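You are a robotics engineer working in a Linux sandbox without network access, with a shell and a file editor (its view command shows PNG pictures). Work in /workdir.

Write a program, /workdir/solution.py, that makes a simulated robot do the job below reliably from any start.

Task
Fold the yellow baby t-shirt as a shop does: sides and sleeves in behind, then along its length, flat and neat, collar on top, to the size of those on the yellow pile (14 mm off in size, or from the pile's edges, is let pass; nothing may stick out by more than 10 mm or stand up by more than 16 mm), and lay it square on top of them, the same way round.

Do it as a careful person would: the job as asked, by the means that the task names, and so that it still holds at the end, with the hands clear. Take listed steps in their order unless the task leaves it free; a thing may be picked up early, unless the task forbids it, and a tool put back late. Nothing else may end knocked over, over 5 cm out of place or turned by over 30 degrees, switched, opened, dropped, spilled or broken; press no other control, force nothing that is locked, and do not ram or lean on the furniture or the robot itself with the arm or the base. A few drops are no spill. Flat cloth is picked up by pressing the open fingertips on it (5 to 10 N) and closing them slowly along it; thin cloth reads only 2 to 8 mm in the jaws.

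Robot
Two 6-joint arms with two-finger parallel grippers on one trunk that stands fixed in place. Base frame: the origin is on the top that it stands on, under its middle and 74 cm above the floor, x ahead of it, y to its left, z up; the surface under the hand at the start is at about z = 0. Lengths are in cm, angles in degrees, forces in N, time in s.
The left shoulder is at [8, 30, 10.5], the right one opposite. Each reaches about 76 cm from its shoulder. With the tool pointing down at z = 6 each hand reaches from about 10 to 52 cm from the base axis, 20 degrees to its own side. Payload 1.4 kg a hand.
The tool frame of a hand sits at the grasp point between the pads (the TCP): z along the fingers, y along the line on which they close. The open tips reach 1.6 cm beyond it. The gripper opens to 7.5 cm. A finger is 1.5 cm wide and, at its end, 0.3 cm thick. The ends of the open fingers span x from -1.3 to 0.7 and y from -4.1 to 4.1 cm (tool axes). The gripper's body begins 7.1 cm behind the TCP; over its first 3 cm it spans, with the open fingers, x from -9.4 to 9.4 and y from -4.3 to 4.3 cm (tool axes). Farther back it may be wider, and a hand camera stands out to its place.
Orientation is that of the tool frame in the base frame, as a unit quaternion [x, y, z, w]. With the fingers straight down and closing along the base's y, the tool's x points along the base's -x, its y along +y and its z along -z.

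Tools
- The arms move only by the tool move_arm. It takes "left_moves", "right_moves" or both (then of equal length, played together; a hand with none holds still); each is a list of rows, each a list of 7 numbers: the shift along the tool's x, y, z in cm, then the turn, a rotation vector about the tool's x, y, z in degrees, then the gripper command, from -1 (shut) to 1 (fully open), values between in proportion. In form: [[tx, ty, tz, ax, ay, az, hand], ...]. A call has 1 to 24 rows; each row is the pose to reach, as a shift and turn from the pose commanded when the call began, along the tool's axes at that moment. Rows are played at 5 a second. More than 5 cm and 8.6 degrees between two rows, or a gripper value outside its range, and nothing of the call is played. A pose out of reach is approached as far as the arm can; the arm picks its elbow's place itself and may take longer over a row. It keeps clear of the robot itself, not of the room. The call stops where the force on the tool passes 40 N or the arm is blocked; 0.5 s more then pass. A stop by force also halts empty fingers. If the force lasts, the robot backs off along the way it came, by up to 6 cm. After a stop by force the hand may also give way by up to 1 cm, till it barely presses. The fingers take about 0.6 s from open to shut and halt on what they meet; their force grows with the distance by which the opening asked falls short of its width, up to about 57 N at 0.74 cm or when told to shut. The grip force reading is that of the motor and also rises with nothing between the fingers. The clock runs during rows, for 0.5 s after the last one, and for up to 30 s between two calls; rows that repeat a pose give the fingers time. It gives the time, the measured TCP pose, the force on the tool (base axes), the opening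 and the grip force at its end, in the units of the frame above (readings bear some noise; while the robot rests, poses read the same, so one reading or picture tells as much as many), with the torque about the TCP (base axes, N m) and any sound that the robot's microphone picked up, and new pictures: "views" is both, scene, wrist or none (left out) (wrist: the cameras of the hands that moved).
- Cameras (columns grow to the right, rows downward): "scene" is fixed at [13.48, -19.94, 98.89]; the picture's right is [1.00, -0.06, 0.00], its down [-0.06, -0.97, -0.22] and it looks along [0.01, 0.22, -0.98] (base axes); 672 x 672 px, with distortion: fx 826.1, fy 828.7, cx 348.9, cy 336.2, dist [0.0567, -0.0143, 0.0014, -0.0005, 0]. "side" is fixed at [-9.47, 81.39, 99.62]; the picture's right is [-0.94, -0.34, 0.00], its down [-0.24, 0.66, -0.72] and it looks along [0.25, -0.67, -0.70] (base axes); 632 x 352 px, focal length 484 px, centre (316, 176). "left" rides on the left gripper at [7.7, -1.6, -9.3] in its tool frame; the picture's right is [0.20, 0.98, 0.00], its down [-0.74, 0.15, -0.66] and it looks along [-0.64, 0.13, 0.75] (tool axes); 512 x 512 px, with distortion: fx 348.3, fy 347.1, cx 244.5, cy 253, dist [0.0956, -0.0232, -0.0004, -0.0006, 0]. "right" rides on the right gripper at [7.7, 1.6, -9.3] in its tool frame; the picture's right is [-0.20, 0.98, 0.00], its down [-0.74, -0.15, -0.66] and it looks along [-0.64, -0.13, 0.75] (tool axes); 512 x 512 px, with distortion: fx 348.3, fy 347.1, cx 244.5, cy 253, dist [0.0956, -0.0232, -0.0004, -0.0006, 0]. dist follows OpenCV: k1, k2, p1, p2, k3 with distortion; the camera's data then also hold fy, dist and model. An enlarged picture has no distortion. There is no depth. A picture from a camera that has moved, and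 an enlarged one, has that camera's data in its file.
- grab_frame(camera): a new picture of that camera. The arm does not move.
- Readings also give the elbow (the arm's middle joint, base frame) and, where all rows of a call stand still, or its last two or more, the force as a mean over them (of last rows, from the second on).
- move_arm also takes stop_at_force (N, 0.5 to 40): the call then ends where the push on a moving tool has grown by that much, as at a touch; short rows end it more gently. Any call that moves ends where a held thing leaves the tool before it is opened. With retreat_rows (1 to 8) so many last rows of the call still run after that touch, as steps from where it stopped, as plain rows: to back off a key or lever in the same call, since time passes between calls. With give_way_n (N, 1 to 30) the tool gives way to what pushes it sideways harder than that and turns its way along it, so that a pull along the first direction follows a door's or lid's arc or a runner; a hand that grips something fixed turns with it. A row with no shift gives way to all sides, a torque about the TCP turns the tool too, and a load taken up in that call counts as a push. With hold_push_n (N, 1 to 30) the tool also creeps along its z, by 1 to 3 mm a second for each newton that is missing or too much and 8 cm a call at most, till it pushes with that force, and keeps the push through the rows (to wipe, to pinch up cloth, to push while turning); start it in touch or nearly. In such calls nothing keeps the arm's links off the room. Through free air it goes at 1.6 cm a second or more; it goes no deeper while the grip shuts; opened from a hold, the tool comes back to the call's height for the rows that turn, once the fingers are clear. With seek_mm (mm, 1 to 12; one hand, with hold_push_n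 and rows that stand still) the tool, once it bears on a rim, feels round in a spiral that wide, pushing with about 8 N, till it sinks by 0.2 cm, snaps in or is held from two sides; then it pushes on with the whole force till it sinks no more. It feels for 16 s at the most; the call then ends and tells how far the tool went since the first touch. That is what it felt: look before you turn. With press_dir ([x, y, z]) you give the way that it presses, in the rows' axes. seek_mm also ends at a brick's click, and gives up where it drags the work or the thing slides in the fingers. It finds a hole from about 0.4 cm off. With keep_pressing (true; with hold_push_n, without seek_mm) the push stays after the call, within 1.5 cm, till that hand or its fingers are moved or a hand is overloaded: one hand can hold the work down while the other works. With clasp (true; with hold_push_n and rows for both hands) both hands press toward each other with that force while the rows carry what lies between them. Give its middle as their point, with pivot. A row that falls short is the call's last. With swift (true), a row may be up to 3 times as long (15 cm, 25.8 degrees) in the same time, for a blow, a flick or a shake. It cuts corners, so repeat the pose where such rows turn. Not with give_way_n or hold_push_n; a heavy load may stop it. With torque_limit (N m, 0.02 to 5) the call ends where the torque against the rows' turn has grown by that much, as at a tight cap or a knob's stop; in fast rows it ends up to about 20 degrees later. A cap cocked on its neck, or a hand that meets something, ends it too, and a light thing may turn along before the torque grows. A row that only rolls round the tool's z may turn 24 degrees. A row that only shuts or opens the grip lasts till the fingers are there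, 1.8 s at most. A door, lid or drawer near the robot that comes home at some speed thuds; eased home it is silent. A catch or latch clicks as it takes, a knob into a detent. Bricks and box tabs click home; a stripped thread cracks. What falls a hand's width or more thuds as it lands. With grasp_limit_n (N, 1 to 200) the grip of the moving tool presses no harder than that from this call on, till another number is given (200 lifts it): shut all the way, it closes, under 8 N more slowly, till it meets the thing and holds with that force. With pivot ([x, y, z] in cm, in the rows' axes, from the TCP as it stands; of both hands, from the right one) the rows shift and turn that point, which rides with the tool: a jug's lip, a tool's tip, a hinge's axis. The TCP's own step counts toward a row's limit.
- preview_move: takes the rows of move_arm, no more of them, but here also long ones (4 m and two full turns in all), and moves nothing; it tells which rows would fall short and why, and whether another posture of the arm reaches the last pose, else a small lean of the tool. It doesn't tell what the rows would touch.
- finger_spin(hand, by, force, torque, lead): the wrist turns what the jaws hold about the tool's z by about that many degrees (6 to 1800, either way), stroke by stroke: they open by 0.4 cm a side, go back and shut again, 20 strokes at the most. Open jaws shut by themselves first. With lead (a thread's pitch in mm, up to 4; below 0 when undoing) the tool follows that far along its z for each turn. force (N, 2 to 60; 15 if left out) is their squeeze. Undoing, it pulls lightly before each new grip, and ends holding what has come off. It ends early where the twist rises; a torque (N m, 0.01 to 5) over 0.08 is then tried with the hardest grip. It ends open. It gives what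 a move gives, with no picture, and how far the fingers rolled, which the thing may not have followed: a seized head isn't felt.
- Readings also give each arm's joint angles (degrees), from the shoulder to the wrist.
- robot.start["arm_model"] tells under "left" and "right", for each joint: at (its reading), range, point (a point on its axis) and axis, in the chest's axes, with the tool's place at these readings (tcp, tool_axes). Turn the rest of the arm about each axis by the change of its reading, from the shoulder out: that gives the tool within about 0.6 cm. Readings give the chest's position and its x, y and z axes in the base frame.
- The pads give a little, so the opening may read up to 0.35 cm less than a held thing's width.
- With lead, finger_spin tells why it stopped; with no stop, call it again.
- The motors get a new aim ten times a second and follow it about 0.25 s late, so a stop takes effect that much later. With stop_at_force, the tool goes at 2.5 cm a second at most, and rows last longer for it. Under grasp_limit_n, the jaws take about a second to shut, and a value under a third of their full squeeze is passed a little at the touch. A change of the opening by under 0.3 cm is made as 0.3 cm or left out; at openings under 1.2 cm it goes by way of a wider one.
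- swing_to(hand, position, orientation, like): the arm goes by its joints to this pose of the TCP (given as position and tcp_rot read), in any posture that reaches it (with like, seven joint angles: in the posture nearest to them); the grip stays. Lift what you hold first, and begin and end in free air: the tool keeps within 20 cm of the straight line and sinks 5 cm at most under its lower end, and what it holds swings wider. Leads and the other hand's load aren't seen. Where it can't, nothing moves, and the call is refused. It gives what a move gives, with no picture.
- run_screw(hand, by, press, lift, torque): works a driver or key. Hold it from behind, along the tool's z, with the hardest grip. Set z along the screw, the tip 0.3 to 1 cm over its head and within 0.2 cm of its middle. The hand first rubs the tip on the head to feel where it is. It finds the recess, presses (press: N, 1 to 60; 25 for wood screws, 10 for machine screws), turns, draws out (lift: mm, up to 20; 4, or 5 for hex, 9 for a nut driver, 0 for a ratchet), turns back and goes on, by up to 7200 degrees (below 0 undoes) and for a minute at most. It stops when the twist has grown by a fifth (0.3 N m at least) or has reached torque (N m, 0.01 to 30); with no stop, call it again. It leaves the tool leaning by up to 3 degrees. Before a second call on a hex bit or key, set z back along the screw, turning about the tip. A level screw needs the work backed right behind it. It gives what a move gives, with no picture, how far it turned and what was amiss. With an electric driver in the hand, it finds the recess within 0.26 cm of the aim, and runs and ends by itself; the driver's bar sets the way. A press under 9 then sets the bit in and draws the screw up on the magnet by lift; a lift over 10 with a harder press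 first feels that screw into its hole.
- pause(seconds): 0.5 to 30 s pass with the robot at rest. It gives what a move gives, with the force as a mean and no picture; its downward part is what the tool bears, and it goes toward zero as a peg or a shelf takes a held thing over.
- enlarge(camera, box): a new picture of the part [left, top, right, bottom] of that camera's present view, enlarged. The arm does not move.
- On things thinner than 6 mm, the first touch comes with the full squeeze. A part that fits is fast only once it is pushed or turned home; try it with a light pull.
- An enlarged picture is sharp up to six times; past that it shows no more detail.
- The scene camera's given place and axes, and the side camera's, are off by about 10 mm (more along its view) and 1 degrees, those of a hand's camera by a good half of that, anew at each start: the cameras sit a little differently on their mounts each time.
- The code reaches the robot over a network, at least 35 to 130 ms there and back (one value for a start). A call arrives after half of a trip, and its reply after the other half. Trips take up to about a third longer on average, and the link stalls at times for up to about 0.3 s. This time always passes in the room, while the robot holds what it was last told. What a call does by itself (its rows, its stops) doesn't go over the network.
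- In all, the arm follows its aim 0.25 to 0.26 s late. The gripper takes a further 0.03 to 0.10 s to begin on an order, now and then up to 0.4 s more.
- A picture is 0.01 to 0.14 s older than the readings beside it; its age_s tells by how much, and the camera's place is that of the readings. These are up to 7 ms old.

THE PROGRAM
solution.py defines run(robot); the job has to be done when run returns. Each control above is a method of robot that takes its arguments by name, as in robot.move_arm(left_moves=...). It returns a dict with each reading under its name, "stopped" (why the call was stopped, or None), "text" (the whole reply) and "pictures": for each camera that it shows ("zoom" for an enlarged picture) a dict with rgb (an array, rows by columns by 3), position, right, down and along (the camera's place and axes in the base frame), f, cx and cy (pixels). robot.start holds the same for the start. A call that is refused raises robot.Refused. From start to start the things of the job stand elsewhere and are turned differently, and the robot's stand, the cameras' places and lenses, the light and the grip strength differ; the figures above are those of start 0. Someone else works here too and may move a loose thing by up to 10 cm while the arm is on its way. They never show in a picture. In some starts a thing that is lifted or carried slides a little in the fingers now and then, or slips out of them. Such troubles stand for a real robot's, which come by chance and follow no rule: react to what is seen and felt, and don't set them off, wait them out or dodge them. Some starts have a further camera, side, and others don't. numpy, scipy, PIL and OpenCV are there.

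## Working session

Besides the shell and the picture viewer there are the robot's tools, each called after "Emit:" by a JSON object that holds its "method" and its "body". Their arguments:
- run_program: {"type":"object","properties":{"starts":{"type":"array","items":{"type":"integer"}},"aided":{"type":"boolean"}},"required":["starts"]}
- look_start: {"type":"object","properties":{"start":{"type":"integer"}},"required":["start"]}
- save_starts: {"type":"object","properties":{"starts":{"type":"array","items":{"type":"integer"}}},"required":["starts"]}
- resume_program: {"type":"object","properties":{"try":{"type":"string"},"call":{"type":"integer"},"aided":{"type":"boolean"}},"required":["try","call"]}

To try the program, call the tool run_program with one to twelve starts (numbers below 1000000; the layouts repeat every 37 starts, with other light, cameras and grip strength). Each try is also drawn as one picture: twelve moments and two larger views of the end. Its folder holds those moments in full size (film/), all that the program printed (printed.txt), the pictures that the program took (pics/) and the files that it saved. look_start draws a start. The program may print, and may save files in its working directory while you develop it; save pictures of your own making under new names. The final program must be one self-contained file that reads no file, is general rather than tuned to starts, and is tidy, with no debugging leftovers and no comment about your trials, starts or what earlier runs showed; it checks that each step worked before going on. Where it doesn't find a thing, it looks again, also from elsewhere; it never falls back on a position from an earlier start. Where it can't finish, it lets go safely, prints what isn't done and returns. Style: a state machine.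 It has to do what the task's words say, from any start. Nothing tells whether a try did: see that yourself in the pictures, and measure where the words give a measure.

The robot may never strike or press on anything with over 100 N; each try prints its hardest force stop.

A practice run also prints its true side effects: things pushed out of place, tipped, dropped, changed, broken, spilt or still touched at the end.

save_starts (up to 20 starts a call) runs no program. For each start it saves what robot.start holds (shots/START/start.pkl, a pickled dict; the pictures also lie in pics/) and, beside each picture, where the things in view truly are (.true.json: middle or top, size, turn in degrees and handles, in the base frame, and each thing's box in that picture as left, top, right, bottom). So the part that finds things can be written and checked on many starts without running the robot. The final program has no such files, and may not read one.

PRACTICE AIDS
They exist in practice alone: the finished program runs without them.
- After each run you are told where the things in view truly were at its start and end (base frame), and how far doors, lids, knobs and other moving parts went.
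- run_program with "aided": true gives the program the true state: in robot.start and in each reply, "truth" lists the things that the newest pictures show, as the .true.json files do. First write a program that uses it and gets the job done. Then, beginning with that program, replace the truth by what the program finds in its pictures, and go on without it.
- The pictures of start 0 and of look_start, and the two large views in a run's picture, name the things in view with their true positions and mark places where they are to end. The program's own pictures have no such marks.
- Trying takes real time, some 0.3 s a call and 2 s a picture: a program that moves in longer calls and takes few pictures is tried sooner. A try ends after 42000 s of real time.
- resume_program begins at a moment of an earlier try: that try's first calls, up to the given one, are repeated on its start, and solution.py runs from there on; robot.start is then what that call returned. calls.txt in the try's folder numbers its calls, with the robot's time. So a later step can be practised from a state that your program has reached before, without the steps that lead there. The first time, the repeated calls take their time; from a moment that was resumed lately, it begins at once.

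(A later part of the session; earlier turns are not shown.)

```bash
cd /workdir && cat src/hands.py
```

```text
from vision import *

# ---------------------------------------------------------------- handling cloth

EMPTY = .1
HOVER = 2.2
WIDE = 7.5
SCOOP_LEAN, PUSH_LEAN, FLIP_SKEW, SQUEEZE = 34, 44, 17, .8
CAMERA, SIGHT = np.array([7.7, -1.6, -9.3]), np.array([-.46, .09, .88])
PARK, CLEAR = np.array([15, 50, 14]), np.array([38, 14, 22])
SHOWING_PLACES = np.array([[38, 13, 11], [34, -3, 11], [19, 6, 11]])
# Circles (x, y, radius) round the feet of the camera's pole and of the arms.
FEET = np.array([[0, 0, 6.5], [6, 30, 7.5], [6, -30, 7.5], [8, 21.5, 2.5], [8, -21.5, 2.5], [8, 38.5, 2.5], [8, -38.5, 2.5]])
DIAMOND = np.array([[1, 0, 0], [0, 1, 0], [-1, 0, 0], [0, -1, 0]])


class Grip:
    """Where a hand takes the cloth: a point on its edge, the way into it, how deep, and the fingers' lean that way."""

    firm, floor, creep, least = TOUCH, -.8, .4, EMPTY

    def __init__(self, point, inward, bite=2, opening=4, lean=0):
        self.point, self.inward, self.opening = np.array(point), np.array(inward), opening
        self.jaws, self.lean = bearing(inward), self.inward * lean
        self.sweep = at(self.inward * opening / 4, 0)
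        self.held = self.point + self.inward * bite
        self.shut = self.held - self.sweep[:2]

    def approach(self, hover=HOVER):
        """Stops high above the cloth, twice just over it for a look and a correction, and pressing on it."""
        over = Stop(at(self.shut, hover), self.jaws, self.firm, self.lean, 14)
        return [Stop(at(self.shut, 8), self.jaws), over, over,
                Stop(at(self.shut, self.floor), self.jaws, self.firm, self.lean, 6)]


class Scoop(Grip):
    """A leaning grip whose lower finger slides in under a thick edge while the upper one comes straight down."""

    firm, floor, creep = LEVEL, -.4, 0

    def __init__(self, point, inward, depth, lean, least):
        cosine, sine = heading(lean)
        opening = (depth + 1.2) / cosine
        super().__init__(point, inward, depth, opening, lean)
        self.sweep, self.shut = at(self.inward * cosine, -sine) * opening / 2, self.held
        self.least = least


def arc(start, end, jaws, rise, rest, swing=0, tilt=0, lean=0, roll=0):
    """Stops that carry a held edge over in a bow."""
    middle, way, radius = (start + end) / 2, unit(end - start), distance(start, end) / 2
    return [Stop(at(middle - way * radius * np.cos(np.pi * share) + swing * np.sin(np.pi * share),
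                    .4 + (rest - .4) * share + rise * radius * np.sin(np.pi * share)),
                 jaws + roll * share, STEADY, lean - way * tilt * share, speed=14) for share in (.2, .4, .6, .8, 1)]


def leaving(stop, way):
    """Two stops that lead opened fingers off the cloth."""
    return [Stop(stop.tip + at(way, .3 * np.linalg.norm(way)), stop.jaws, STEADY, stop.lean, speed=10),
            Stop(stop.tip + at(1.7 * way, 6), stop.jaws, HOLD, .7 * stop.lean)]


def rubbing(poses):
    """A path on which the fingertips come down, press along some poses (place, jaws' line) and go up again."""
    (start, first), (end, last) = poses[0], poses[-1]
    return [Stop(start + (0, 0, 8), first), Stop(start + (0, 0, 4), first, TOUCH, speed=14),
            *(Stop(point, jaws, TOUCH, speed=8) for point, jaws in poses), Stop(end + (0, 0, 8), last, HOLD)]


def side_scoops(shape, frame, along, depth, lean, skew, least=EMPTY):
    """Scoops on both side edges, their fingers turned by skew away from the collar."""
    sides = {h: frame.side(h) * frame.left for h in HANDS}
    return {h: Scoop(shape.edge(frame.point(0, along), side), heading(skew) @ [-side, -frame.up], depth, lean, least)
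            for h, side in sides.items()}


def tipped(frame, across, along, height, raised, slope, speed):
    """A stop for a hand holding a side of face-down cloth whose collar end is raised about the frame's across line.

    The fingers point into the cloth at a slope out of its plane, so the cloth bends at the jaws but is not twisted.
    """
    lengthwise, face = (heading(raised - turn) @ [at(frame.up, 0), [0, 0, 1]] for turn in (0, 90))
    inward = heading(FLIP_SKEW) @ [at(-np.sign(across) * frame.left, 0), -lengthwise]
    fingers, width = heading(slope) @ [inward, face], np.cross(face, inward)
    yaw, *lean = tool_turns(Rotation.from_matrix(np.c_[width, np.cross(fingers, width), fingers]))
    return Stop(at(frame.point(across, along), height), yaw - 90, EXACT, lean, speed)


def pushed(frame, side, push):
    """The frames that a pile goes through when it is pushed toward one side: so far, aslant, and in two bends."""
    length, slant, *bends = push
    turns = np.repeat(bends, 4) * length / 8
    angles = frame.angle + np.cumsum(turns)
    places = frame.origin + np.cumsum(heading(angles - turns / 2 + side + slant), 0) * length / 8
    return [frame] + [Frame(*pose) for pose in zip(places, angles)]


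def pushing(frames, side, slant=0, squeeze=0):
    """A path on which two leaning fingertips follow the lowest shirt of a pile through some frames, toward one side."""
    behind = PILE_HALF[1 - int(side) // 90 % 2] - .6
    aside = np.clip(-(behind + 1.5) * np.tan(np.radians(slant)), -3.5, 3.5)

    def stop(frame, back, height, firm, speed):
        way = Frame(frame.origin, frame.angle + side)
        return Stop(at(way.point(aside, -behind - back), height), way.angle + 90, firm, PUSH_LEAN * way.up, speed)

    first, last = frames[0], frames[-1]
    return [stop(first, 6.5, 15, FREE, 22), stop(first, 6, 7, SQUARE, 22), stop(first, 5, 1, SQUARE, 12),
            *(stop(frame, -squeeze, 1, SQUARE, 7) for frame in frames),
            stop(last, 5, 1.6, SQUARE, 10), stop(last, 6.5, 8, EXACT, 22), stop(last, 6.5, 14, HOLD, 22)]


def foot_gaps(frames):
    """How far a pile stays from each of the robot's feet in each of some frames."""
    return np.linalg.norm(np.maximum(np.abs([f.local(FEET[:, :2]) for f in frames]) - PILE_HALF, 0), axis=-1) - FEET[:, 2]


def first_pushes(start, goal):
    """The best ways to begin pushing a pile to a goal, clear of the robot's feet: (side, slant, frames).

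    The wrists cannot lean toward the robot, so the pile gets nearer to it only by slanted pushes.
    """
    def misses(pushes, sides):
        frame, terms = start, []
        for side, push in zip(sides, pushes.reshape(-1, 4)):
            frames = pushed(frame, side, push)
            hand = np.array([f.origin - 17 * heading(f.angle + side) for f in frames])
            room = np.linalg.norm(hand[:, None] - FEET[:, :2], axis=-1) - FEET[:, 2] - 5
            terms += [np.maximum(1 - foot_gaps(frames), 0).ravel(), np.minimum(room, 0).ravel() * min(push[0], 3) / 6,
                      push / [40, 60, 4, 4]]
            frame = frames[-1]
        return np.concatenate([frame.origin - goal.origin, [wrap(frame.angle - goal.angle) / 7], *terms])

    usable, routes = [side for side in (0, 90, 180, 270) if heading(start.angle + side)[0] > -.7], []
    for sides in [(a,) for a in usable] + [(a, b) for a in usable for b in usable if abs(a - b) != 180]:
        lengths = [(goal.origin - start.origin) @ heading(start.angle + side) / sides.count(side) for side in sides]
        slant = np.clip(3 * start.origin[0] - 39, 10, 24)
        most = np.array([36, slant, 1.4, 1.4, 36, 24, 1.4, 1.4])[:4 * len(sides)]
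        fit = optimize.least_squares(misses, np.c_[np.clip(lengths, 2, 30), np.zeros((len(sides), 3))].ravel(),
                                     args=(sides,), max_nfev=20, x_scale=most, bounds=(-most * (most < 36), most))
        if fit.x[0] > 1 and fit.cost < (misses(0 * fit.x, sides) ** 2).sum() / 2 - 1:
            routes.append((fit.cost + 2 * len(sides) - .02 * fit.x[0], sides[0], fit.x[1], pushed(start, sides[0], fit.x[:4])))
    routes.sort(key=lambda route: route[0])
    return [route[1:] for route in routes if route[0] < routes[0][0] + 3]


class Hands(Motion):
    """Looking, pinching and pressing."""

    def __init__(self, robot):
        super().__init__(robot)
        self.calibration = Calibration(robot.start["pictures"]["scene"])
        self.mount = {h: np.zeros(3) for h in HANDS}

    def park(self):
        """Both arms out to their sides, clear of the scene camera's view."""
        places = {h: PARK * [1, SIDE[h], 1] for h in HANDS}
        paths = {h: [Stop(at(self.aim[h], max(self.aim[h][2], 13)), self.aim[h][3] + 90, LOOSE, self.aim[h][4:] / 2),
                     Stop(places[h])] for h in HANDS if distance(self.aim[h][:3], places[h]) > 2}
        if paths:
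            self.go(paths)
        self.settle()

    def scene(self):
        view = self.calibration.view(self.robot.grab_frame(camera="scene")["pictures"]["scene"])
        for hand in HANDS:
            view.blank_balls(self.balls(hand, self.aim[hand])[0, 6:], RADII[6:] + .5)
        return view

    def calibrate(self, hand):
        """Show the shut fingertips to the scene camera in several postures, to learn the errors of the arm."""
        self.park()
        empty, joints, pixels = self.scene(), [], []
        for i, place in enumerate(SHOWING_PLACES * [1, SIDE[hand], 1]):
            for turn in (-1) ** i * np.array([-70, -15, 15, 70]):
                way = self.arm[hand].radial(place) + turn
                self.go({hand: [Stop(place, way + 180 * (turn > 0), AIMED, 55 * heading(way))]}, opening=0)
                tip, fingers = self.tip(hand), at(heading(way), -.7)
                pixel = sighted_tip(self.scene(), empty, tip, fingers) if empty.sees(tip + 4 * DIAMOND) else None
                if pixel is not None:
                    joints.append(self.joints(hand)[0])
                    pixels.append(pixel)
        errors, agreeing = arm_errors(self.model[hand], empty, np.array(joints), pixels) if pixels else (None, 0)
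        if agreeing < 10: self.log("NOTE cal", hand[0], agreeing, len(pixels))
        if agreeing < 5:
            raise Trouble(f"the {hand} fingertips are not seen")
        self.correct(hand, errors)

    def wrist(self, hand):
        """The view of a hand's camera after the last move, set right by the fingertips in it."""
        view = View(self.reading.get("pictures", {}).get(hand) or self.robot.grab_frame(camera=hand)["pictures"][hand])
        (tip, rotation), (true_tip, true_rotation) = self.read_pose(hand), self.arm[hand].forward(self.joints(hand))
        error = mount_error(view, tip[0] - rotation[0].apply(TIP), rotation[0], self.opening(hand))
        if error is not None:
            self.mount[hand] = error
        view = view.moved(np.r_[self.mount[hand] @ view.axes, 0, 0, 0])
        return view.moved(np.r_[true_tip[0] - tip[0], (true_rotation * rotation.inv())[0].as_rotvec(degrees=True)], tip[0])

    def overlook(self, point):
        """The view of the nearer hand's camera from straight above a point, as high as the arm can hold it."""
        hand = "left" if point[1] > 5 else "right"
        point = point + max(25 - distance(point, self.arm[hand].base), 0) * unit(point - self.arm[hand].base)
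        camera, sight = CAMERA * [1, SIDE[hand], 1] - TIP, SIGHT * [1, SIDE[hand], 1]
        level = Rotation.align_vectors([[0, 0, -1]], [sight])[0]
        rotations = Rotation.from_euler("z", np.arange(0, 360, 10)[:, None], degrees=True) * level
        for height in range(35, 24, -1):
            tips = at(point, height) - rotations.apply(camera)
            margin, balls = self.postures(hand, tips, rotations.as_matrix())
            room = np.minimum.reduce([margin / 3, body_gap(balls), rear_gap(balls[:, 0]) + 2,
                                      self.farthest - (balls[:, 0, :, 0] + RADII).max(1) + 2])
            if room.max() > 2.5:
                break
        best = np.argmax(room)
        yaw, *lean = tool_turns(rotations[best])
        self.go({hand: [Stop(tips[best], yaw - 90, AIMED, lean)]}, opening=WIDE, views="wrist")
        return self.wrist(hand)

    def offset(self, hand, shape):
        """How far the cloth near a hovering hand lies from where the scene picture had it."""
        view, tip = self.wrist(hand).blank(self.pile, PILE_HALF + 1.5, PILE_HEIGHT + .5), self.tip(hand)
        doubt = 2 if shape.map.view.sees(tip + DIAMOND * 4) else 3
        _, shift, fit = register(view, tip, shape, 8, doubt)
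        self.log('REG', hand, shift.round(1), round(fit, 2))
        return -shift if fit > .8 and np.linalg.norm(shift) < doubt else np.zeros(2)

    def confirm(self, shape):
        """Make sure that the cloth still lies where it was seen."""
        now = Map([self.scene()], shape.map.height)
        probes = shape.outline[shape.seen], shape.outward[shape.seen]
        inside, outside = (look_up(now.labels, probes[0] + depth * probes[1]) for depth in (-1.5, 1.5))
        before = look_up(shape.map.labels, probes[0] + 1.5 * probes[1])
        if np.mean((inside == TABLE) | ((outside == CLOTH) & (before == TABLE))) > .12:
            raise Trouble("the shirt has been moved")

    def plan_grips(self, paths, grips, pressing):
        """Plan with the hands where their jaws will shut, then set them back by the sweep until they press."""
        plan = self.plan(paths)
        for hand, grip in grips.items():
            plan.nodes[hand][1:plan.marks[pressing] + 1, :3] -= grip.sweep
        return plan

    def take(self, paths, grips, shape, thin=True):
        """Pinch at the paths' fourth stop and return the rest; thin cloth is first checked with the wrist cameras."""
        self.play(self.plan_grips(paths, grips, 3), 1, opening=max(g.opening for g in grips.values()),
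                  views="wrist" if thin else "none")
        self.confirm(shape)
        shifts = {h: at(self.offset(h, shape) + self.aim[h][:2] - self.tip(h)[:2], 0) if thin else 0 for h in grips}
        plan = self.plan_grips({h: [stop.shifted(shifts[h]) for stop in paths[h][2:]] for h in grips}, grips, 1)
        self.play(plan, 1)
        self.pinch(grips)
        return plan

    def fold_over(self, hand, edge, target, inward, shape, swing=0):
        """Pinch an edge of flat cloth and lay it over on a target."""
        grip, way = Grip(edge, inward), unit(target - edge)
        path = grip.approach() + arc(edge + .8 * way, target - .8 * way, grip.jaws, 1.1, 1, swing, 15)
        self.let_go(self.take({hand: path + leaving(path[-1], way)}, {hand: grip}, shape))

    def touch(self, hands, lag=.8):
        """Lower the hands until the table holds each back by about this much."""
        for _ in range(3):
            missing = {h: lag - (self.tip(h)[2] - self.aim[h][2]) for h in hands}
            deeper = {h: (0, 0, -gap) for h, gap in missing.items() if gap > .35}
            if deeper:
                self.shift(deeper, rows=2)

    def pinch(self, grips):
        """Close pressing fingers along the cloth; where they hold too little, try again."""
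        scooping = any(isinstance(g, Scoop) for g in grips.values())
        rows = 5 if scooping else 2
        for attempt in range(2 if scooping else 3):
            if attempt:
                self.shift({h: (0, 0, 0) for h in grips}, opening=max(g.opening for g in grips.values()))
                self.shift({h: at(g.creep * g.inward, 3) - g.sweep for h, g in grips.items()}, rows=2)
                self.shift({h: at(g.creep * g.inward, -3.1) for h, g in grips.items()}, rows=3)
            self.touch(grips)
            if scooping:
                self.send({h: np.r_[self.aim[h][:2], self.tip(h)[2] + .2, self.aim[h][3:]]
                           + np.linspace(0, np.r_[g.sweep[:2], .1, 0, 0, 0], 4) for h, g in grips.items()})
            self.shift({h: g.sweep * ([0, 0, 1] if scooping else 1) for h, g in grips.items()},
                       rows=rows, opening=0, over=rows)
            grips = {h: g for h, g in grips.items() if self.opening(h) < g.least}
            if not grips:
                return
        raise Trouble("the fingers do not get hold of the cloth")

    def let_go(self, plan, opening=2):
        """Carry on to the last stop but two, open the fingers there, and lead them away."""
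        self.play(plan, -3)
        self.shift({h: (0, 0, 0) for h in plan.nodes}, opening=opening)
        self.play(plan)

    def drag(self, way, height, turn=0, deeper=0):
        """Press open fingertips on something and draw it along, with the hand and jaws' line that suit best.

        An arm gives more the farther it reaches, so it may be sent that much deeper there.
        """
        lengths = np.r_[0, np.cumsum(np.linalg.norm(np.diff(way, axis=0), axis=1))]
        plans, shares = [], lengths / max(lengths[-1], 1e-6)
        for hand in (h for h in HANDS if distance(self.arm[h].base, way[0]) < 55):
            tips = [at(point, height - np.interp(distance(point, self.arm[hand].base), (20, 42), (0, deeper))) for point in way]
            for jaws in self.arm[hand].radial(np.mean(way, 0)) - turn / 2 + np.array([90, 45, 0, -45]):
                plans.append(self.plan({hand: rubbing(list(zip(tips, jaws + turn * shares)))}))
        if not plans:
            raise Trouble("something lies out of reach")
        self.play(min(plans, key=lambda plan: plan.cost), opening=WIDE)

    def turn_spread(self, shape, middle, turn):
        """Press both hands on spread-out cloth, far apart, and turn it while drawing its middle to a place."""
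        paths = {}
        for hand in HANDS:
            way = 90 * SIDE[hand] - turn / 2
            radius = np.clip(distance(shape.edge(shape.centre, heading(way)), shape.centre) - 3, 7, 11.5)
            jaws = self.arm[hand].radial(middle) + 90 - turn / 2
            paths[hand] = rubbing([(at(shape.centre + share * (middle - shape.centre) + radius * heading(way + share * turn), -.3),
                                    jaws + share * turn) for share in np.linspace(0, 1, 5)])
        self.go(paths, opening=5)

    def push(self, side, slant, frames):
        """Push a pile through some frames, or as far along them as a hand can go; returns the frame reached."""
        for last in range(len(frames) - 1, 1, -3):
            plan = min((self.plan({h: pushing(frames[:last + 1], side, slant)}) for h in HANDS), key=lambda plan: plan.cost)
            if plan.clash < 0 and plan.cost < 90:
                self.play(plan, opening=WIDE)
                return frames[last]
        return None

    def slide(self, start, goal):
        """Slide a pile toward the robot between both hands, to a goal or nearly; returns the frame reached."""
        for short, turned in ((0, 1), (2, .7)) if goal.origin[0] < start.origin[0] - 3 else ():
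            way, turn = goal.origin + (short, 0) - start.origin, turned * wrap(goal.angle - start.angle)
            frames = [Frame(start.origin + share * way, start.angle + share * turn) for share in np.linspace(0, 1, 7)]
            plan = self.plan({h: pushing(frames, -90 * start.side(h), squeeze=SQUEEZE) for h in HANDS})
            if foot_gaps(frames).min() > -.5 and plan.clash < 0 and plan.cost < 150:
                self.play(plan, opening=WIDE)
                return frames[-1]
        return None

    def pressing(self, frame, spots, floor):
        """A plan for one hand that comes down at each of some places in a frame, or as near as the pole lets it."""
        points = frame.point(*np.transpose(spots))
        points[:, 0] = np.maximum(points[:, 0], 12)
        hand = min(HANDS, key=lambda h: abs(distance(self.arm[h].base, points.mean(0)) - 30))
        path = [Stop(at(points[0], floor + 8), frame.angle + 90)]
        for point in points:
            path += [Stop(at(point, floor + height), frame.angle + 90, TOUCH, speed=speed)
                     for height, speed in ((4.5, 22), (0, 10), (-.05, 3), (4.5, 22))]
        return self.plan({hand: path})

    def pat(self, frame, spots, floor, opening):
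        """Press cloth flat with two fingertips."""
        self.play(self.pressing(frame, spots, floor), opening=opening)

    def stretch(self, frame, spots, floor):
        """Draw slack out of cloth by spreading two pressing fingertips on it."""
        plan = self.pressing(frame, spots, floor)
        for i in range(len(spots)):
            self.play(plan, 4 * i + 2, opening=4.2)
            self.shift({h: (0, 0, 0) for h in plan.nodes}, rows=2, opening=WIDE, over=2)
            self.play(plan, 4 * i + 4)

    def lower(self, place):
        """Bring any cloth that hangs from the fingers down to the table, with the hands no farther apart."""
        if aloft := [h for h in HANDS if self.grip[h] < .5 and self.aim[h][2] > 4]:
            half = np.clip(distance(self.tip("left"), self.tip("right")) / 2 - .5, 5, 10) * (len(aloft) - 1)
            ends = {h: np.clip(place, (20, -6), (32, 6)) + (0, half * SIDE[h]) for h in aloft}
            paths = {h: [Stop(at(end + (4, 0), 20)), Stop(at(end, 3), speed=12)] for h, end in ends.items()}
            self.go({h: paths.get(h, [Stop(PARK * [1, SIDE[h], 1])] * 2) for h in HANDS})

    def release(self):
        """Open the fingers and lift them off whatever they touch."""
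        self.shift({h: (0, 0, 0) for h in HANDS}, rows=2, opening=2.5)
        if low := [h for h in HANDS if self.aim[h][2] < 12]:
            self.shift({h: np.r_[-2.5 * np.sin(np.radians(self.aim[h][4:])), 1] for h in low}, rows=2)
            self.shift({h: (0, 0, 4) for h in low}, rows=2)

    def part_arms(self):
        """Let the robot itself find a way for each arm to its side, the higher one first."""
        for hand in sorted(HANDS, key=lambda h: -self.aim[h][2]):
            self.aim[hand] = np.array([34, 34 * SIDE[hand], 22, 0, 25, 0], float)
            self.astray.add(hand)
            self.settle()
```

```bash
cd /workdir && cat src/motion.py
```

```text
import copy
import re
from collections import Counter

import cv2
import numpy as np
from scipy import ndimage, optimize
from scipy.spatial.transform import Rotation

HANDS = ("left", "right")
SIDE = {"left": 1, "right": -1}
OTHER = {"left": "right", "right": "left"}
PILE_HALF, PILE_HEIGHT = np.array([8.15, 8.9]), 6


class Trouble(Exception):
    """A step did not go as it should."""


# ---------------------------------------------------------------- geometry

def heading(degrees):
    angle = np.radians(degrees)
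    return np.stack([np.cos(angle), np.sin(angle)], -1)


def bearing(vector):
    vector = np.asarray(vector)
    return np.degrees(np.arctan2(vector[..., 1], vector[..., 0]))


def wrap(degrees, period=360):
    return (degrees + period / 2) % period - period / 2


def unit(vector):
    return np.asarray(vector) / max(np.linalg.norm(vector), 1e-9)


def at(point, height):
    return np.array([point[0], point[1], height], float)


def distance(a, b):
    return float(np.linalg.norm(np.subtract(a, b)))


class Frame:
    """Coordinates on the table: across to the left, and along toward the collar."""

    def __init__(self, origin, angle):
        self.origin, self.angle = np.array(origin, float), float(angle)
        self.up, self.left = heading(angle), heading(angle + 90)

    def point(self, across, along):
        return self.origin + np.multiply.outer(across, self.left) + np.multiply.outer(along, self.up)

    def local(self, points):
        return (np.asarray(points) - self.origin) @ np.array([self.left, self.up]).T

    def shifted(self, across, along, turn=0):
        return Frame(self.point(across, along), self.angle + turn)

    def side(self, hand):
        """The sign of across on this hand's side."""
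        return SIDE[hand] * np.sign(self.left[1])


# ---------------------------------------------------------------- arms

DOWN = Rotation.from_quat([0, 1, 0, 0])
TIP = np.array([0, 0, 1.6])
# Balls (x, y, z, radius) round the left hand, from its fingertips, in tool axes.
HAND_BALLS = np.array([[-.5, 3, -4.6, 2.5], [-.5, -3, -4.6, 2.5], [-7, 3.5, -9, 2.5], [-7, -3.5, -9, 2.5],
                       [-2.5, 0, -10, 4], [8.7, -1.8, -12.4, 1.6], [-4.6, 0, -17, 4.2]])
RADII = np.r_[HAND_BALLS[:, 3], 4, 5.2, 3.8, 3.8, 7, 4.5, 4.5, 5]
# Capsules (end, end, radius) round the left half of the robot's fixed parts.
BODY = (((.8, 0, 0), (-.3, 0, 5.7), 5.4), ((-.3, 0, 5.7), (-9, 0, 39), 3.2),
        ((6, 30, 0), (6, 30, 11.8), 6.5), ((5.5, 23.6, 3.5), (5.5, 36.4, 3.5), 5.4))
FARTHEST_X = 55.5


def tool_rotation(turns):
    """Tool orientations from rows of (yaw, lean of the fingers along x, along y)."""
    yaw, along_x, along_y = np.radians(np.atleast_2d(turns)).T
    zero = 0 * yaw
    return (Rotation.from_rotvec(np.c_[along_y, -along_x, zero])
            * Rotation.from_rotvec(np.c_[zero, zero, yaw]) * DOWN)


def tool_turns(rotation):
    """The inverse of tool_rotation."""
    fingers = rotation.apply([0, 0, 1])
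    lean = np.degrees(np.arccos(np.clip(-fingers[2], -1, 1))) * unit(fingers[:2])
    upright = (tool_rotation([0, *lean])[0] * DOWN.inv()).inv() * rotation
    return np.r_[bearing(-upright.apply([1, 0, 0])), lean]


def turn_between(nodes, others):
    """The angle that the tool would turn through from each node to the other, at its fastest rate."""
    shares = np.linspace(0, 1, 5)[:, None, None]
    rotations = [tool_rotation(turns[:, 3:]) for turns in nodes + shares * (others - nodes)]
    return 4 * np.degrees(np.max([(a.inv() * b).magnitude() for a, b in zip(rotations, rotations[1:])], 0))


def body_gap(balls):
    centres = balls[..., :9, :].copy()
    centres[..., 1] = np.abs(centres[..., 1])
    gap = np.inf
    for start, end, radius in BODY:
        axis = np.subtract(end, start)
        share = np.clip((centres - start) @ axis / (axis @ axis), 0, 1)
        apart = np.linalg.norm(centres - start - share[..., None] * axis, axis=-1)
        gap = np.minimum(gap, (apart - radius - RADII[:9]).min((-1, -2)))
    return gap


def rear_gap(balls):
    """Clearance of forearm, elbow and upper arm from the unseen space behind the arms' outer sides."""
    x, y, z = np.moveaxis(balls[..., 9:, :], -1, 0)
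    beyond = np.stack([.92 * (x - 3) + .4 * z, 44 - np.abs(y), z - 28])
    return (np.linalg.norm(np.maximum(beyond, 0), axis=0) + np.minimum(beyond.max(0), 0) - RADII[9:]).min(-1)


def arm_gap(balls, others):
    squares = (balls ** 2).sum(-1)[..., None] + (others ** 2).sum(-1)[:, None] - 2 * balls @ others.transpose(0, 2, 1)
    return (np.sqrt(np.maximum(squares, 0)) - RADII[:, None] - RADII).min((-1, -2, -3))


class Arm:
    """Closed-form kinematics of one arm, whose joints may stand at offsets from their readings."""

    def __init__(self, model, chest):
        joints = [0, 1, 3, 4, 5, 6]
        self.point, self.axis = (np.array(model["point"]) + chest)[joints], np.array(model["axis"])[joints]
        self.range, self.at = np.array(model["range"])[joints], np.array(model["at"])[joints]
        axes, point, axis = np.array(model["tool_axes"]).T, self.point, self.axis
        self.tip, self.rotation = np.array(model["tcp"]) + chest + axes @ TIP, Rotation.from_matrix(axes)
        wrist = point[5] + axis[5] * ((point[4] - point[5]) @ axis[5])
        self.base, self.wrist = point[0][:2], axes.T @ (wrist - self.tip) * [1, 0, 1]
        chain = np.array([[distance(p[:2], self.base), p[2]] for p in (*point[1:4], wrist)])
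        self.shoulder, self.links = chain[0], np.linalg.norm(np.diff(chain, axis=0), axis=1)
        self.sign = np.round([axis[0][2], 1, 1, 1, axis[4][0], axis[5][2]])
        self.zero, self.offsets, self.shift = np.zeros(6), np.zeros(6), np.zeros(3)
        self.zero = self.at - self.solve(self.tip, axes[None])[0][0]

    def with_errors(self, errors):
        """This arm with six joint offsets, and with its fingertips off by the other three errors at the first pose."""
        arm = copy.copy(self)
        arm.offsets = errors[:6]
        arm.shift = self.tip + errors[6:] - arm.forward(self.at[None])[0][0]
        return arm

    def forward(self, angles):
        """The fingertips and the tool's orientation at rows of joint readings."""
        tip, rotation = self.tip, self.rotation
        for point, axis, change in zip(self.point[::-1], self.axis[::-1], (angles + self.offsets - self.at).T[::-1]):
            turn = Rotation.from_rotvec(np.outer(change, axis), degrees=True)
            tip, rotation = point + turn.apply(tip - point), turn * rotation
        return tip + self.shift, rotation

    def radial(self, point):
        return bearing(np.asarray(point)[..., :2] - self.base)

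    def solve(self, tip, axes):
        """Joint readings, their least margin to a limit, and the balls round the arm."""
        upper, fore, last = self.links
        wrist = tip - self.shift + axes @ self.wrist
        reach = np.linalg.norm(wrist[:, :2] - self.base, axis=1)
        out = (wrist[:, :2] - self.base) / reach[:, None]
        fingers = axes[:, :, 2]
        sideways = fingers[:, 1] * out[:, 0] - fingers[:, 0] * out[:, 1]
        pitch = np.arctan2(fingers[:, 2], (fingers[:, :2] * out).sum(1))
        pitch -= 2 * np.pi * (pitch > np.pi / 2)
        knuckle = np.c_[reach - last * np.cos(pitch), wrist[:, 2] - last * np.sin(pitch)]
        span = knuckle - self.shoulder
        cosine = ((span ** 2).sum(1) - upper ** 2 - fore ** 2) / (2 * upper * fore)
        bend = np.arccos(np.clip(cosine, -1, 1))
        rise = np.arctan2(span[:, 1], span[:, 0]) + np.arctan2(fore * np.sin(bend), upper + fore * np.cos(bend))
        normal = np.c_[-np.sin(pitch)[:, None] * out, np.cos(pitch)]
        roll = np.arctan2(-(axes[:, :, 1] * normal).sum(1), -(axes[:, :, 0] * normal).sum(1))
        angles = np.degrees(np.c_[np.arctan2(out[:, 1], out[:, 0]), -rise, bend, rise - bend - pitch,
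                                  np.arcsin(np.clip(sideways, -1, 1)), roll]) * self.sign + self.zero - self.offsets
        margin = np.minimum(angles - self.range[:, 0], self.range[:, 1] - angles).min(1)
        margin = np.minimum.reduce([margin, 300 * (.995 - np.abs(cosine)), 4 * (reach - 5)])
        elbow = self.shoulder + upper * np.c_[np.cos(rise), np.sin(rise)]
        shoulder, elbow, knuckle = (np.c_[self.base + p[:, :1] * out, p[:, 1]]
                                    for p in (0 * elbow + self.shoulder, elbow, knuckle))
        hand = tip[..., None, :] + (axes @ (HAND_BALLS[:, :3] * [1, np.sign(self.base[1]), 1]).T).transpose(0, 2, 1)
        links = [wrist + 6 * normal, knuckle, .7 * knuckle + .3 * elbow, .4 * knuckle + .6 * elbow, elbow,
                 .7 * elbow + .3 * shoulder, .45 * elbow + .55 * shoulder, .2 * elbow + .8 * shoulder]
        return angles, margin, np.concatenate([hand, np.stack(links, 1)], 1)


# ---------------------------------------------------------------- planning and moving

# Weights on straying from the wished yaw, lean along the jaws' line and lean across it, and on swapping the fingers.
FREE, LOOSE, HOLD, STEADY = (0, .1, .1, 0), (.1, .1, .1, 0), (1, .4, .4, 0), (1, 1, 1, 0)
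EXACT, AIMED, TOUCH = (3, 6, 6, 0), (20, 40, 40, 500), (4, 80, 4, 0)
LEVEL, SQUARE = (150, 200, 400, 0), (150, 200, 3, 0)
YAW_STEPS, LEAN_STEPS = np.arange(-180, 180, 15.), np.arange(-40, 41, 8.)
STRAYS = np.stack(np.meshgrid(YAW_STEPS, LEAN_STEPS, LEAN_STEPS, indexing="ij"), -1)


class Stop:
    """A place on a hand's path: fingertips, the line the jaws close on, and the fingers' lean."""

    def __init__(self, tip, jaws=None, firm=FREE, lean=(0, 0), speed=22):
        self.tip, self.lean = np.array(tip, float), np.array(lean, float)
        self.jaws, self.firm, self.speed = jaws, firm, speed

    def shifted(self, by):
        return Stop(self.tip + by, self.jaws, self.firm, self.lean, self.speed)


class Plan:
    """Nodes (tip, yaw, lean) for each hand; marks are the nodes of the stops."""

    def __init__(self, nodes, speeds, marks, cost, clash):
        self.nodes, self.speeds, self.marks, self.cost, self.clash = nodes, speeds, marks, cost, clash
        self.done = 0

    @property
    def feasible(self):
        return self.clash < .8


class Motion:
    """Plans hand orientations that keep the arms clear, and plays the paths."""

    def __init__(self, robot):
        self.robot, self.reading = robot, robot.start
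        chest = np.array(robot.start["chest position"])
        self.model = {h: Arm(robot.start["arm_model"][h], chest) for h in HANDS}
        self.arm = dict(self.model)
        self.aim = {h: self.measured(h) for h in HANDS}
        self.grip = {h: self.opening(h) for h in HANDS}
        self.pile, self.pile_top, self.farthest, self.astray = None, PILE_HEIGHT, FARTHEST_X, set()

    def opening(self, hand):
        return self.reading[hand + "_opening"]

    def read_pose(self, hand):
        rotation = Rotation.from_quat([self.reading[hand + "_tcp_rot"]])
        return np.array(self.reading[hand + "_position"]) + rotation.apply(TIP), rotation

    def joints(self, hand):
        tip, rotation = self.read_pose(hand)
        return self.model[hand].solve(tip, rotation.as_matrix())[0]

    def true_node(self, hand, joints):
        tip, rotation = self.arm[hand].forward(joints)
        return np.r_[tip[0], tool_turns(rotation[0])]

    def measured(self, hand):
        return self.true_node(hand, self.joints(hand))

    def tip(self, hand):
        return self.measured(hand)[:3]

    def commands(self, hand, nodes):
        """The TCP places and orientations to ask for, so that the hand truly gets to these nodes."""
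        joints = self.arm[hand].solve(nodes[:, :3], tool_rotation(nodes[:, 3:]).as_matrix())[0]
        tips, rotations = self.model[hand].forward(joints)
        return tips - rotations.apply(TIP), rotations

    def correct(self, hand, errors):
        """From now on, allow for these errors of an arm."""
        aim = self.aim[hand]
        joints = self.arm[hand].solve(aim[:3], tool_rotation(aim[3:]).as_matrix())[0]
        self.arm[hand] = self.model[hand].with_errors(errors)
        self.aim[hand] = self.true_node(hand, joints)

    def postures(self, hand, tip, axes):
        """The joints' margin, and the balls round the arm both as it truly stands and as the robot reads it."""
        joints, margin, balls = self.arm[hand].solve(tip, axes)
        tip, rotation = self.model[hand].forward(joints)
        return margin, np.stack([balls, self.model[hand].solve(tip, rotation.as_matrix())[2]], 1)

    def balls(self, hand, node):
        return self.postures(hand, node[:3], tool_rotation(node[3:]).as_matrix())[1][0]

    def plan(self, paths):
        """paths gives equally many stops for each hand that moves."""
        steps, marks = [], []
        for i in range(len(next(iter(paths.values())))):
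            count = 1
            for hand, path in paths.items():
                way = distance(path[i].tip, path[i - 1].tip if i else self.aim[hand][:3])
                free = FREE in (path[i].firm, path[max(i - 1, 0)].firm)
                turn = 0 if free else abs(wrap(path[i].jaws - path[max(i - 1, 0)].jaws))
                count = max(count, int(np.ceil(max(way / 5, turn / 40))), 4 * (free and (i == 0 or way > 8)),
                            6 * (path[i].firm == AIMED))
            steps.append(count)
            marks.append(sum(steps))
        wishes = {h: self.wishes(h, path, marks) for h, path in paths.items()}
        options = {h: [self.options(h, *node) for node in zip(*wishes[h])] for h in paths}
        balls = {h: [self.balls(h, self.aim[h])] * marks[-1] if h not in paths else None for h in HANDS}
        best = None
        for first in paths:
            nodes, costs, trial = {}, {}, dict(balls)
            for hand in (first, OTHER[first], first) if len(paths) == 2 else (first,):
                nodes[hand], trial[hand], costs[hand] = self.search(
                    hand, wishes[hand][0], options[hand], trial[OTHER[hand]])
            cost, clash = sum(c[0] for c in costs.values()), max(c[1] for c in costs.values())
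            if best is None or cost < best.cost:
                speeds = np.repeat([stop.speed for stop in paths[first]], steps)
                best = Plan(nodes, speeds, marks, cost, clash)
            if clash <= 0:
                break
        return best

    def wishes(self, hand, path, marks):
        """The wished node, and its weights, at each step of the path; free moves bow round the arm's foot."""
        arm, start, steps = self.arm[hand], self.aim[hand], np.arange(1, marks[-1] + 1)
        stops = np.array([np.r_[start[:3], start[4:]]] + [
            np.r_[s.tip, s.lean + (s.firm[1] <= 1) * np.clip(2 * (s.tip[2] - 13), 0, 50) * heading(arm.radial(s.tip))]
            for s in path])
        nodes = np.array([np.interp(steps, [0] + marks, column) for column in stops.T]).T
        places, yaws, before, radials = [0], [start[3]], None, arm.radial(stops)
        for stop, mark in zip(path, marks):
            if stop.jaws is not None or mark == marks[-1]:
                yaw = arm.radial(stop.tip) if stop.jaws is None else stop.jaws + 90
                if stop.firm == AIMED:
                    change = np.diff(wrap([start[3], yaw] - radials[[0, -1]]) + radials[[0, -1]])[0]
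                elif before is not None and FREE not in (before.firm, stop.firm):
                    change = wrap(stop.jaws - before.jaws)
                else:
                    change = wrap(yaw - yaws[-1], 180)
                places.append(mark)
                yaws.append(yaws[-1] + change)
                before = stop
        firm = np.array([FREE] + [stop.firm for stop in path])
        ahead = np.searchsorted(marks, steps) + 1
        weights = np.where(np.isin(steps, marks)[:, None], firm[ahead], np.minimum(firm[ahead], firm[ahead - 1]))
        reach = np.interp(steps, [0] + marks, np.linalg.norm(stops[:, :2] - arm.base, axis=1))
        turn = np.interp(steps, [0] + marks, radials)
        free = weights[:, 0] == 0
        nodes[free, :2] = (arm.base + reach[:, None] * heading(turn))[free]
        return np.insert(nodes, 3, np.interp(steps, places, yaws), axis=1), weights

    def options(self, hand, node, weights):
        """Cost, clearance and balls of every orientation near the wished one, and how fast the yaw may stray."""
        strays = STRAYS.reshape(-1, 3)
        usable = np.flatnonzero(np.abs(wrap(strays[:, 0], 180)) <= (45 if weights[0] else 90))
        margin, balls = self.postures(hand, node[:3], tool_rotation(node[3:] + strays[usable]).as_matrix())
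        keep = margin >= min(-3, np.sort(margin)[-30])
        usable, strays, margin, balls = usable[keep], strays[usable[keep]], margin[keep], balls[keep]
        under = balls[:, 0, 2:12, 2] - RADII[2:12]
        if self.pile is not None:
            beyond = np.abs(self.pile.local(balls[:, 0, 2:12, :2])) - PILE_HALF
            beside = np.linalg.norm(np.maximum(beyond, 0), axis=-1) - RADII[2:12] - 2
            under = np.minimum(under, np.maximum(beside, under - self.pile_top - 1.5))
        gap = np.minimum.reduce([body_gap(balls), rear_gap(balls[:, 0]), under.min(1) + .5, (margin - 5) / 2,
                                 self.farthest - (balls[:, 0, :, 0] + RADII).max(1) + 1.5])
        along = (strays[:, 1:] * heading(node[3] + strays[:, 0] + 90)).sum(1)
        across = (strays[:, 1:] ** 2).sum(1) - along ** 2
        cost = (weights[0] * (wrap(strays[:, 0], 180) / 20) ** 2 + (weights[1] * along ** 2 + weights[2] * across) / 400
                + weights[3] * (np.abs(strays[:, 0]) > 90) + .1 * (wrap(node[3] + strays[:, 0] - self.arm[hand].radial(node)) / 90) ** 2)
        return usable, cost, gap, balls, 60 if weights[0] < 1 else 15

    def search(self, hand, wishes, options, others):
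        """The cheapest smooth chain of orientations, by dynamic programming."""
        yaw_change = np.abs(wrap(YAW_STEPS[:, None] - YAW_STEPS))
        lean_cost = ((LEAN_STEPS[:, None] - LEAN_STEPS) / 16) ** 2
        changes = [((yaw_change / 45) ** 2 + 1e4 * (yaw_change > option[4]), lean_cost, lean_cost) for option in options]
        total = np.full(STRAYS.shape[:3], 1e6)
        total[tuple(np.array(total.shape) // 2)] = 0
        tables, gaps = [], []
        for k, (usable, cost, gap, balls, _) in enumerate(options):
            if others is not None:
                gap = np.minimum(gap, arm_gap(balls, others[k]) - .5)
            for axis, change in enumerate(changes[k]):
                total = np.moveaxis((np.moveaxis(total, axis, -1)[..., None] + change).min(-2), -1, axis)
            own = np.full(total.size, 1e5)
            own[usable] = cost + 4 * np.maximum(0, 1.5 - gap) ** 2
            total = total + own.reshape(total.shape)
            tables.append(total)
            gaps.append(gap)
        nodes, balls, clash, onward = [], [], -np.inf, 0
        for k in reversed(range(len(options))):
            best = np.argmin(tables[k] + onward)
            i, j, m = np.unravel_index(best, total.shape)
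            onward = changes[k][0][i][:, None, None] + lean_cost[j][:, None] + lean_cost[m]
            option = min(np.searchsorted(options[k][0], best), len(gaps[k]) - 1)
            nodes.insert(0, wishes[k] + np.r_[0, 0, 0, STRAYS[i, j, m]])
            balls.insert(0, options[k][3][option])
            clash = max(clash, -gaps[k][option] if options[k][0][option] == best else 99)
        nodes = np.array([self.aim[hand]] + nodes)
        nodes[:, 3] = np.degrees(np.unwrap(np.radians(nodes[:, 3])))
        between = np.linspace(nodes[:-1], nodes[1:], 5, axis=1).reshape(-1, 6)
        joints = self.arm[hand].solve(between[:, :3], tool_rotation(between[:, 3:]).as_matrix())[0]
        unwinds = np.abs(np.diff(joints, axis=0)).max() > 140
        return nodes, balls, (total.min() + 1e3 * unwinds, 99 if unwinds else clash)

    def play(self, plan, upto=-1, **options):
        """Go on along a plan up to one of its stops."""
        if not plan.feasible:
            raise Trouble("no clear path for the arms")
        first, last = plan.done, plan.marks[upto]
        nodes = {h: np.vstack([self.aim[h], n[first + 1:last + 1]]) for h, n in plan.nodes.items()}
        for n in nodes.values():
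            n[0, 3] = n[1, 3] + wrap(n[0, 3] - n[1, 3])
        rows = np.full(last - first, 1e-3)
        for n in nodes.values():
            shifts = np.linalg.norm(np.diff(n[:, :3], axis=0), axis=1)
            rows = np.maximum.reduce([rows, shifts * 5 / plan.speeds[first:last], turn_between(n[:-1], n[1:]) / 7.5])
        clock = np.r_[0, np.cumsum(rows)]
        ends = clock[[0] + [m - first for m in plan.marks if first < m <= last]]
        times = np.concatenate([np.linspace(a, b, int(np.ceil(b - a)) + 1)[1:] for a, b in zip(ends, ends[1:])])
        plan.done = last
        self.send({h: np.array([np.interp(times, clock, c) for c in n.T]).T for h, n in nodes.items()}, **options)

    def go(self, paths, **options):
        self.play(self.plan(paths), **options)

    def shift(self, shifts, rows=1, **options):
        """A short straight move with the orientation kept."""
        self.send({h: self.aim[h] + np.linspace(0, np.r_[by, 0, 0, 0], rows + 1)[1:] for h, by in shifts.items()},
                  **options)

    def send(self, nodes, opening=None, over=1, views="none", **options):
        """Play nodes as rows; the jaws go to the opening over the first rows."""
        detours = 0
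        while count := len(next(iter(nodes.values()))):
            moves, grips = {}, {}
            for hand, n in nodes.items():
                places, rotations = self.commands(hand, np.vstack([self.aim[hand], n[:24]]))
                back = rotations[0].inv()
                grips[hand] = np.interp(np.arange(1, len(places)), [0, over],
                                        [self.grip[hand], self.grip[hand] if opening is None else opening])
                moves[hand + "_moves"] = np.c_[back.apply(places[1:] - places[0]),
                                               (back * rotations[1:]).as_rotvec(degrees=True),
                                               np.clip(grips[hand] / 3.75 - 1, -1, 1)].tolist()
            try:
                self.reading = self.robot.move_arm(**moves, **options, views=views if count <= 24 else "none")
            except self.robot.Refused as refusal:
                raise Trouble(f"move refused: {refusal}")
            short = re.search(r"out of reach[^\n]*?row (\d+)[^\n]*?short by ([\d.]+)", self.reading["text"])
            row = int(short.group(1)) if short else min(count, 24)
            for hand, n in nodes.items():
                self.aim[hand], self.grip[hand] = n[row - 1].copy(), grips[hand][row - 1]
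                if self.reading["stopped"] or f"{hand} hand out of reach" in self.reading["text"]:
                    kept = 3 * (not self.reading["stopped"] and float(short.group(2)) < .8)
                    self.aim[hand][kept:] = self.measured(hand)[kept:]
                    self.astray.add(hand)
            if self.reading["stopped"]:
                raise Trouble(self.reading["stopped"])
            if not short:
                nodes = {h: n[24:] for h, n in nodes.items()}
                continue
            detours += 1
            if row >= count and all(distance(self.aim[h][:3], n[-1, :3]) < 1.5 for h, n in nodes.items()):
                return
            if detours > 3:
                raise Trouble("a pose is out of reach")
            nodes = self.rejoined({h: n[min(row + 1, count - 1):] for h, n in nodes.items()})

    def settle(self):
        """After a move was cut short, command the intended pose anew, since rows count from the last command."""
        while self.astray:
            hand = self.astray.pop()
            places, rotations = self.commands(hand, self.aim[hand][None])
            try:
                self.reading = self.robot.swing_to(
                    hand=hand, position=places[0].tolist(), orientation=rotations[0].as_quat().tolist(),
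                    like=list(self.reading[hand + "_joint angles"]))
            except self.robot.Refused:
                self.aim[hand] = self.measured(hand)

    def rejoined(self, nodes):
        """Nodes with rows put before them that lead there from the present pose."""
        steps = {}
        for hand, n in nodes.items():
            self.aim[hand][3] = n[0, 3] + wrap(self.aim[hand][3] - n[0, 3])
            steps[hand] = n[0] - self.aim[hand]
        rows = 1 + int(max(max(np.linalg.norm(s[:3]) / 3, np.linalg.norm(s[3:]) / 5) for s in steps.values()))
        return {h: np.vstack([np.linspace(self.aim[h], n[0], rows + 1)[1:], n[1:]]) for h, n in nodes.items()}
```

```bash
cd /workdir && python3 - <<'E'
import cv2,numpy as np,glob
fs=['254_scene','261_scene','265_scene','267_scene','271_scene','276_scene','281_scene','289_scene']
T=[]
for f in fs:
    im=cv2.imread(f'runs/120_start16/pics/{f}.png'); im=cv2.resize(im,(330,330),interpolation=cv2.INTER_AREA); cv2.putText(im,f,(3,16),0,.5,(0,0,255),2); T.append(im)
cv2.imwrite('tmp/a.jpg',np.vstack([np.hstack(T[:4]),np.hstack(T[4:])]))
E
grep -n "" runs/120_start16/calls.txt | sed -n 232,242p | cut -c1-200; grep -E "^PILE|^STATE (survey|put_back)" runs/120_start16/log.txt | head -12
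```

```text
232:232 630.4 s grab_frame
233:233 634.5 s move_arm
234:234 639.4 s move_arm
235:235 646.6 s move_arm
236:236 652.1 s move_arm
237:237 656.3 s move_arm
238:238 662.4 s move_arm
239:239 662.5 s grab_frame
240:240 674.9 s move_arm
241:241 680.1 s move_arm
242:242 685.7 s move_arm
STATE survey call 53
PILE [ 23.9 -21.8] 29 ([23.8, -21.9, 5.0], 29.0)
PILE [ 23.9 -35.2] 29 ([23.7, -35.3, 5.0], 30.0)
STATE survey call 59
PILE [ 23.8 -35.2] 29 ([23.7, -35.3, 5.0], 30.0)
PILE [ 23.9 -35.1] 29 ([23.7, -35.3, 5.0], 30.0)
PILE [36.6  0.3] 345
PILE [36.6  0.3] 346
PILE [37.8 -0.8] 357
PILE [37.8 -0.8] 356
STATE put_back call 233
STATE put_back call 237
```

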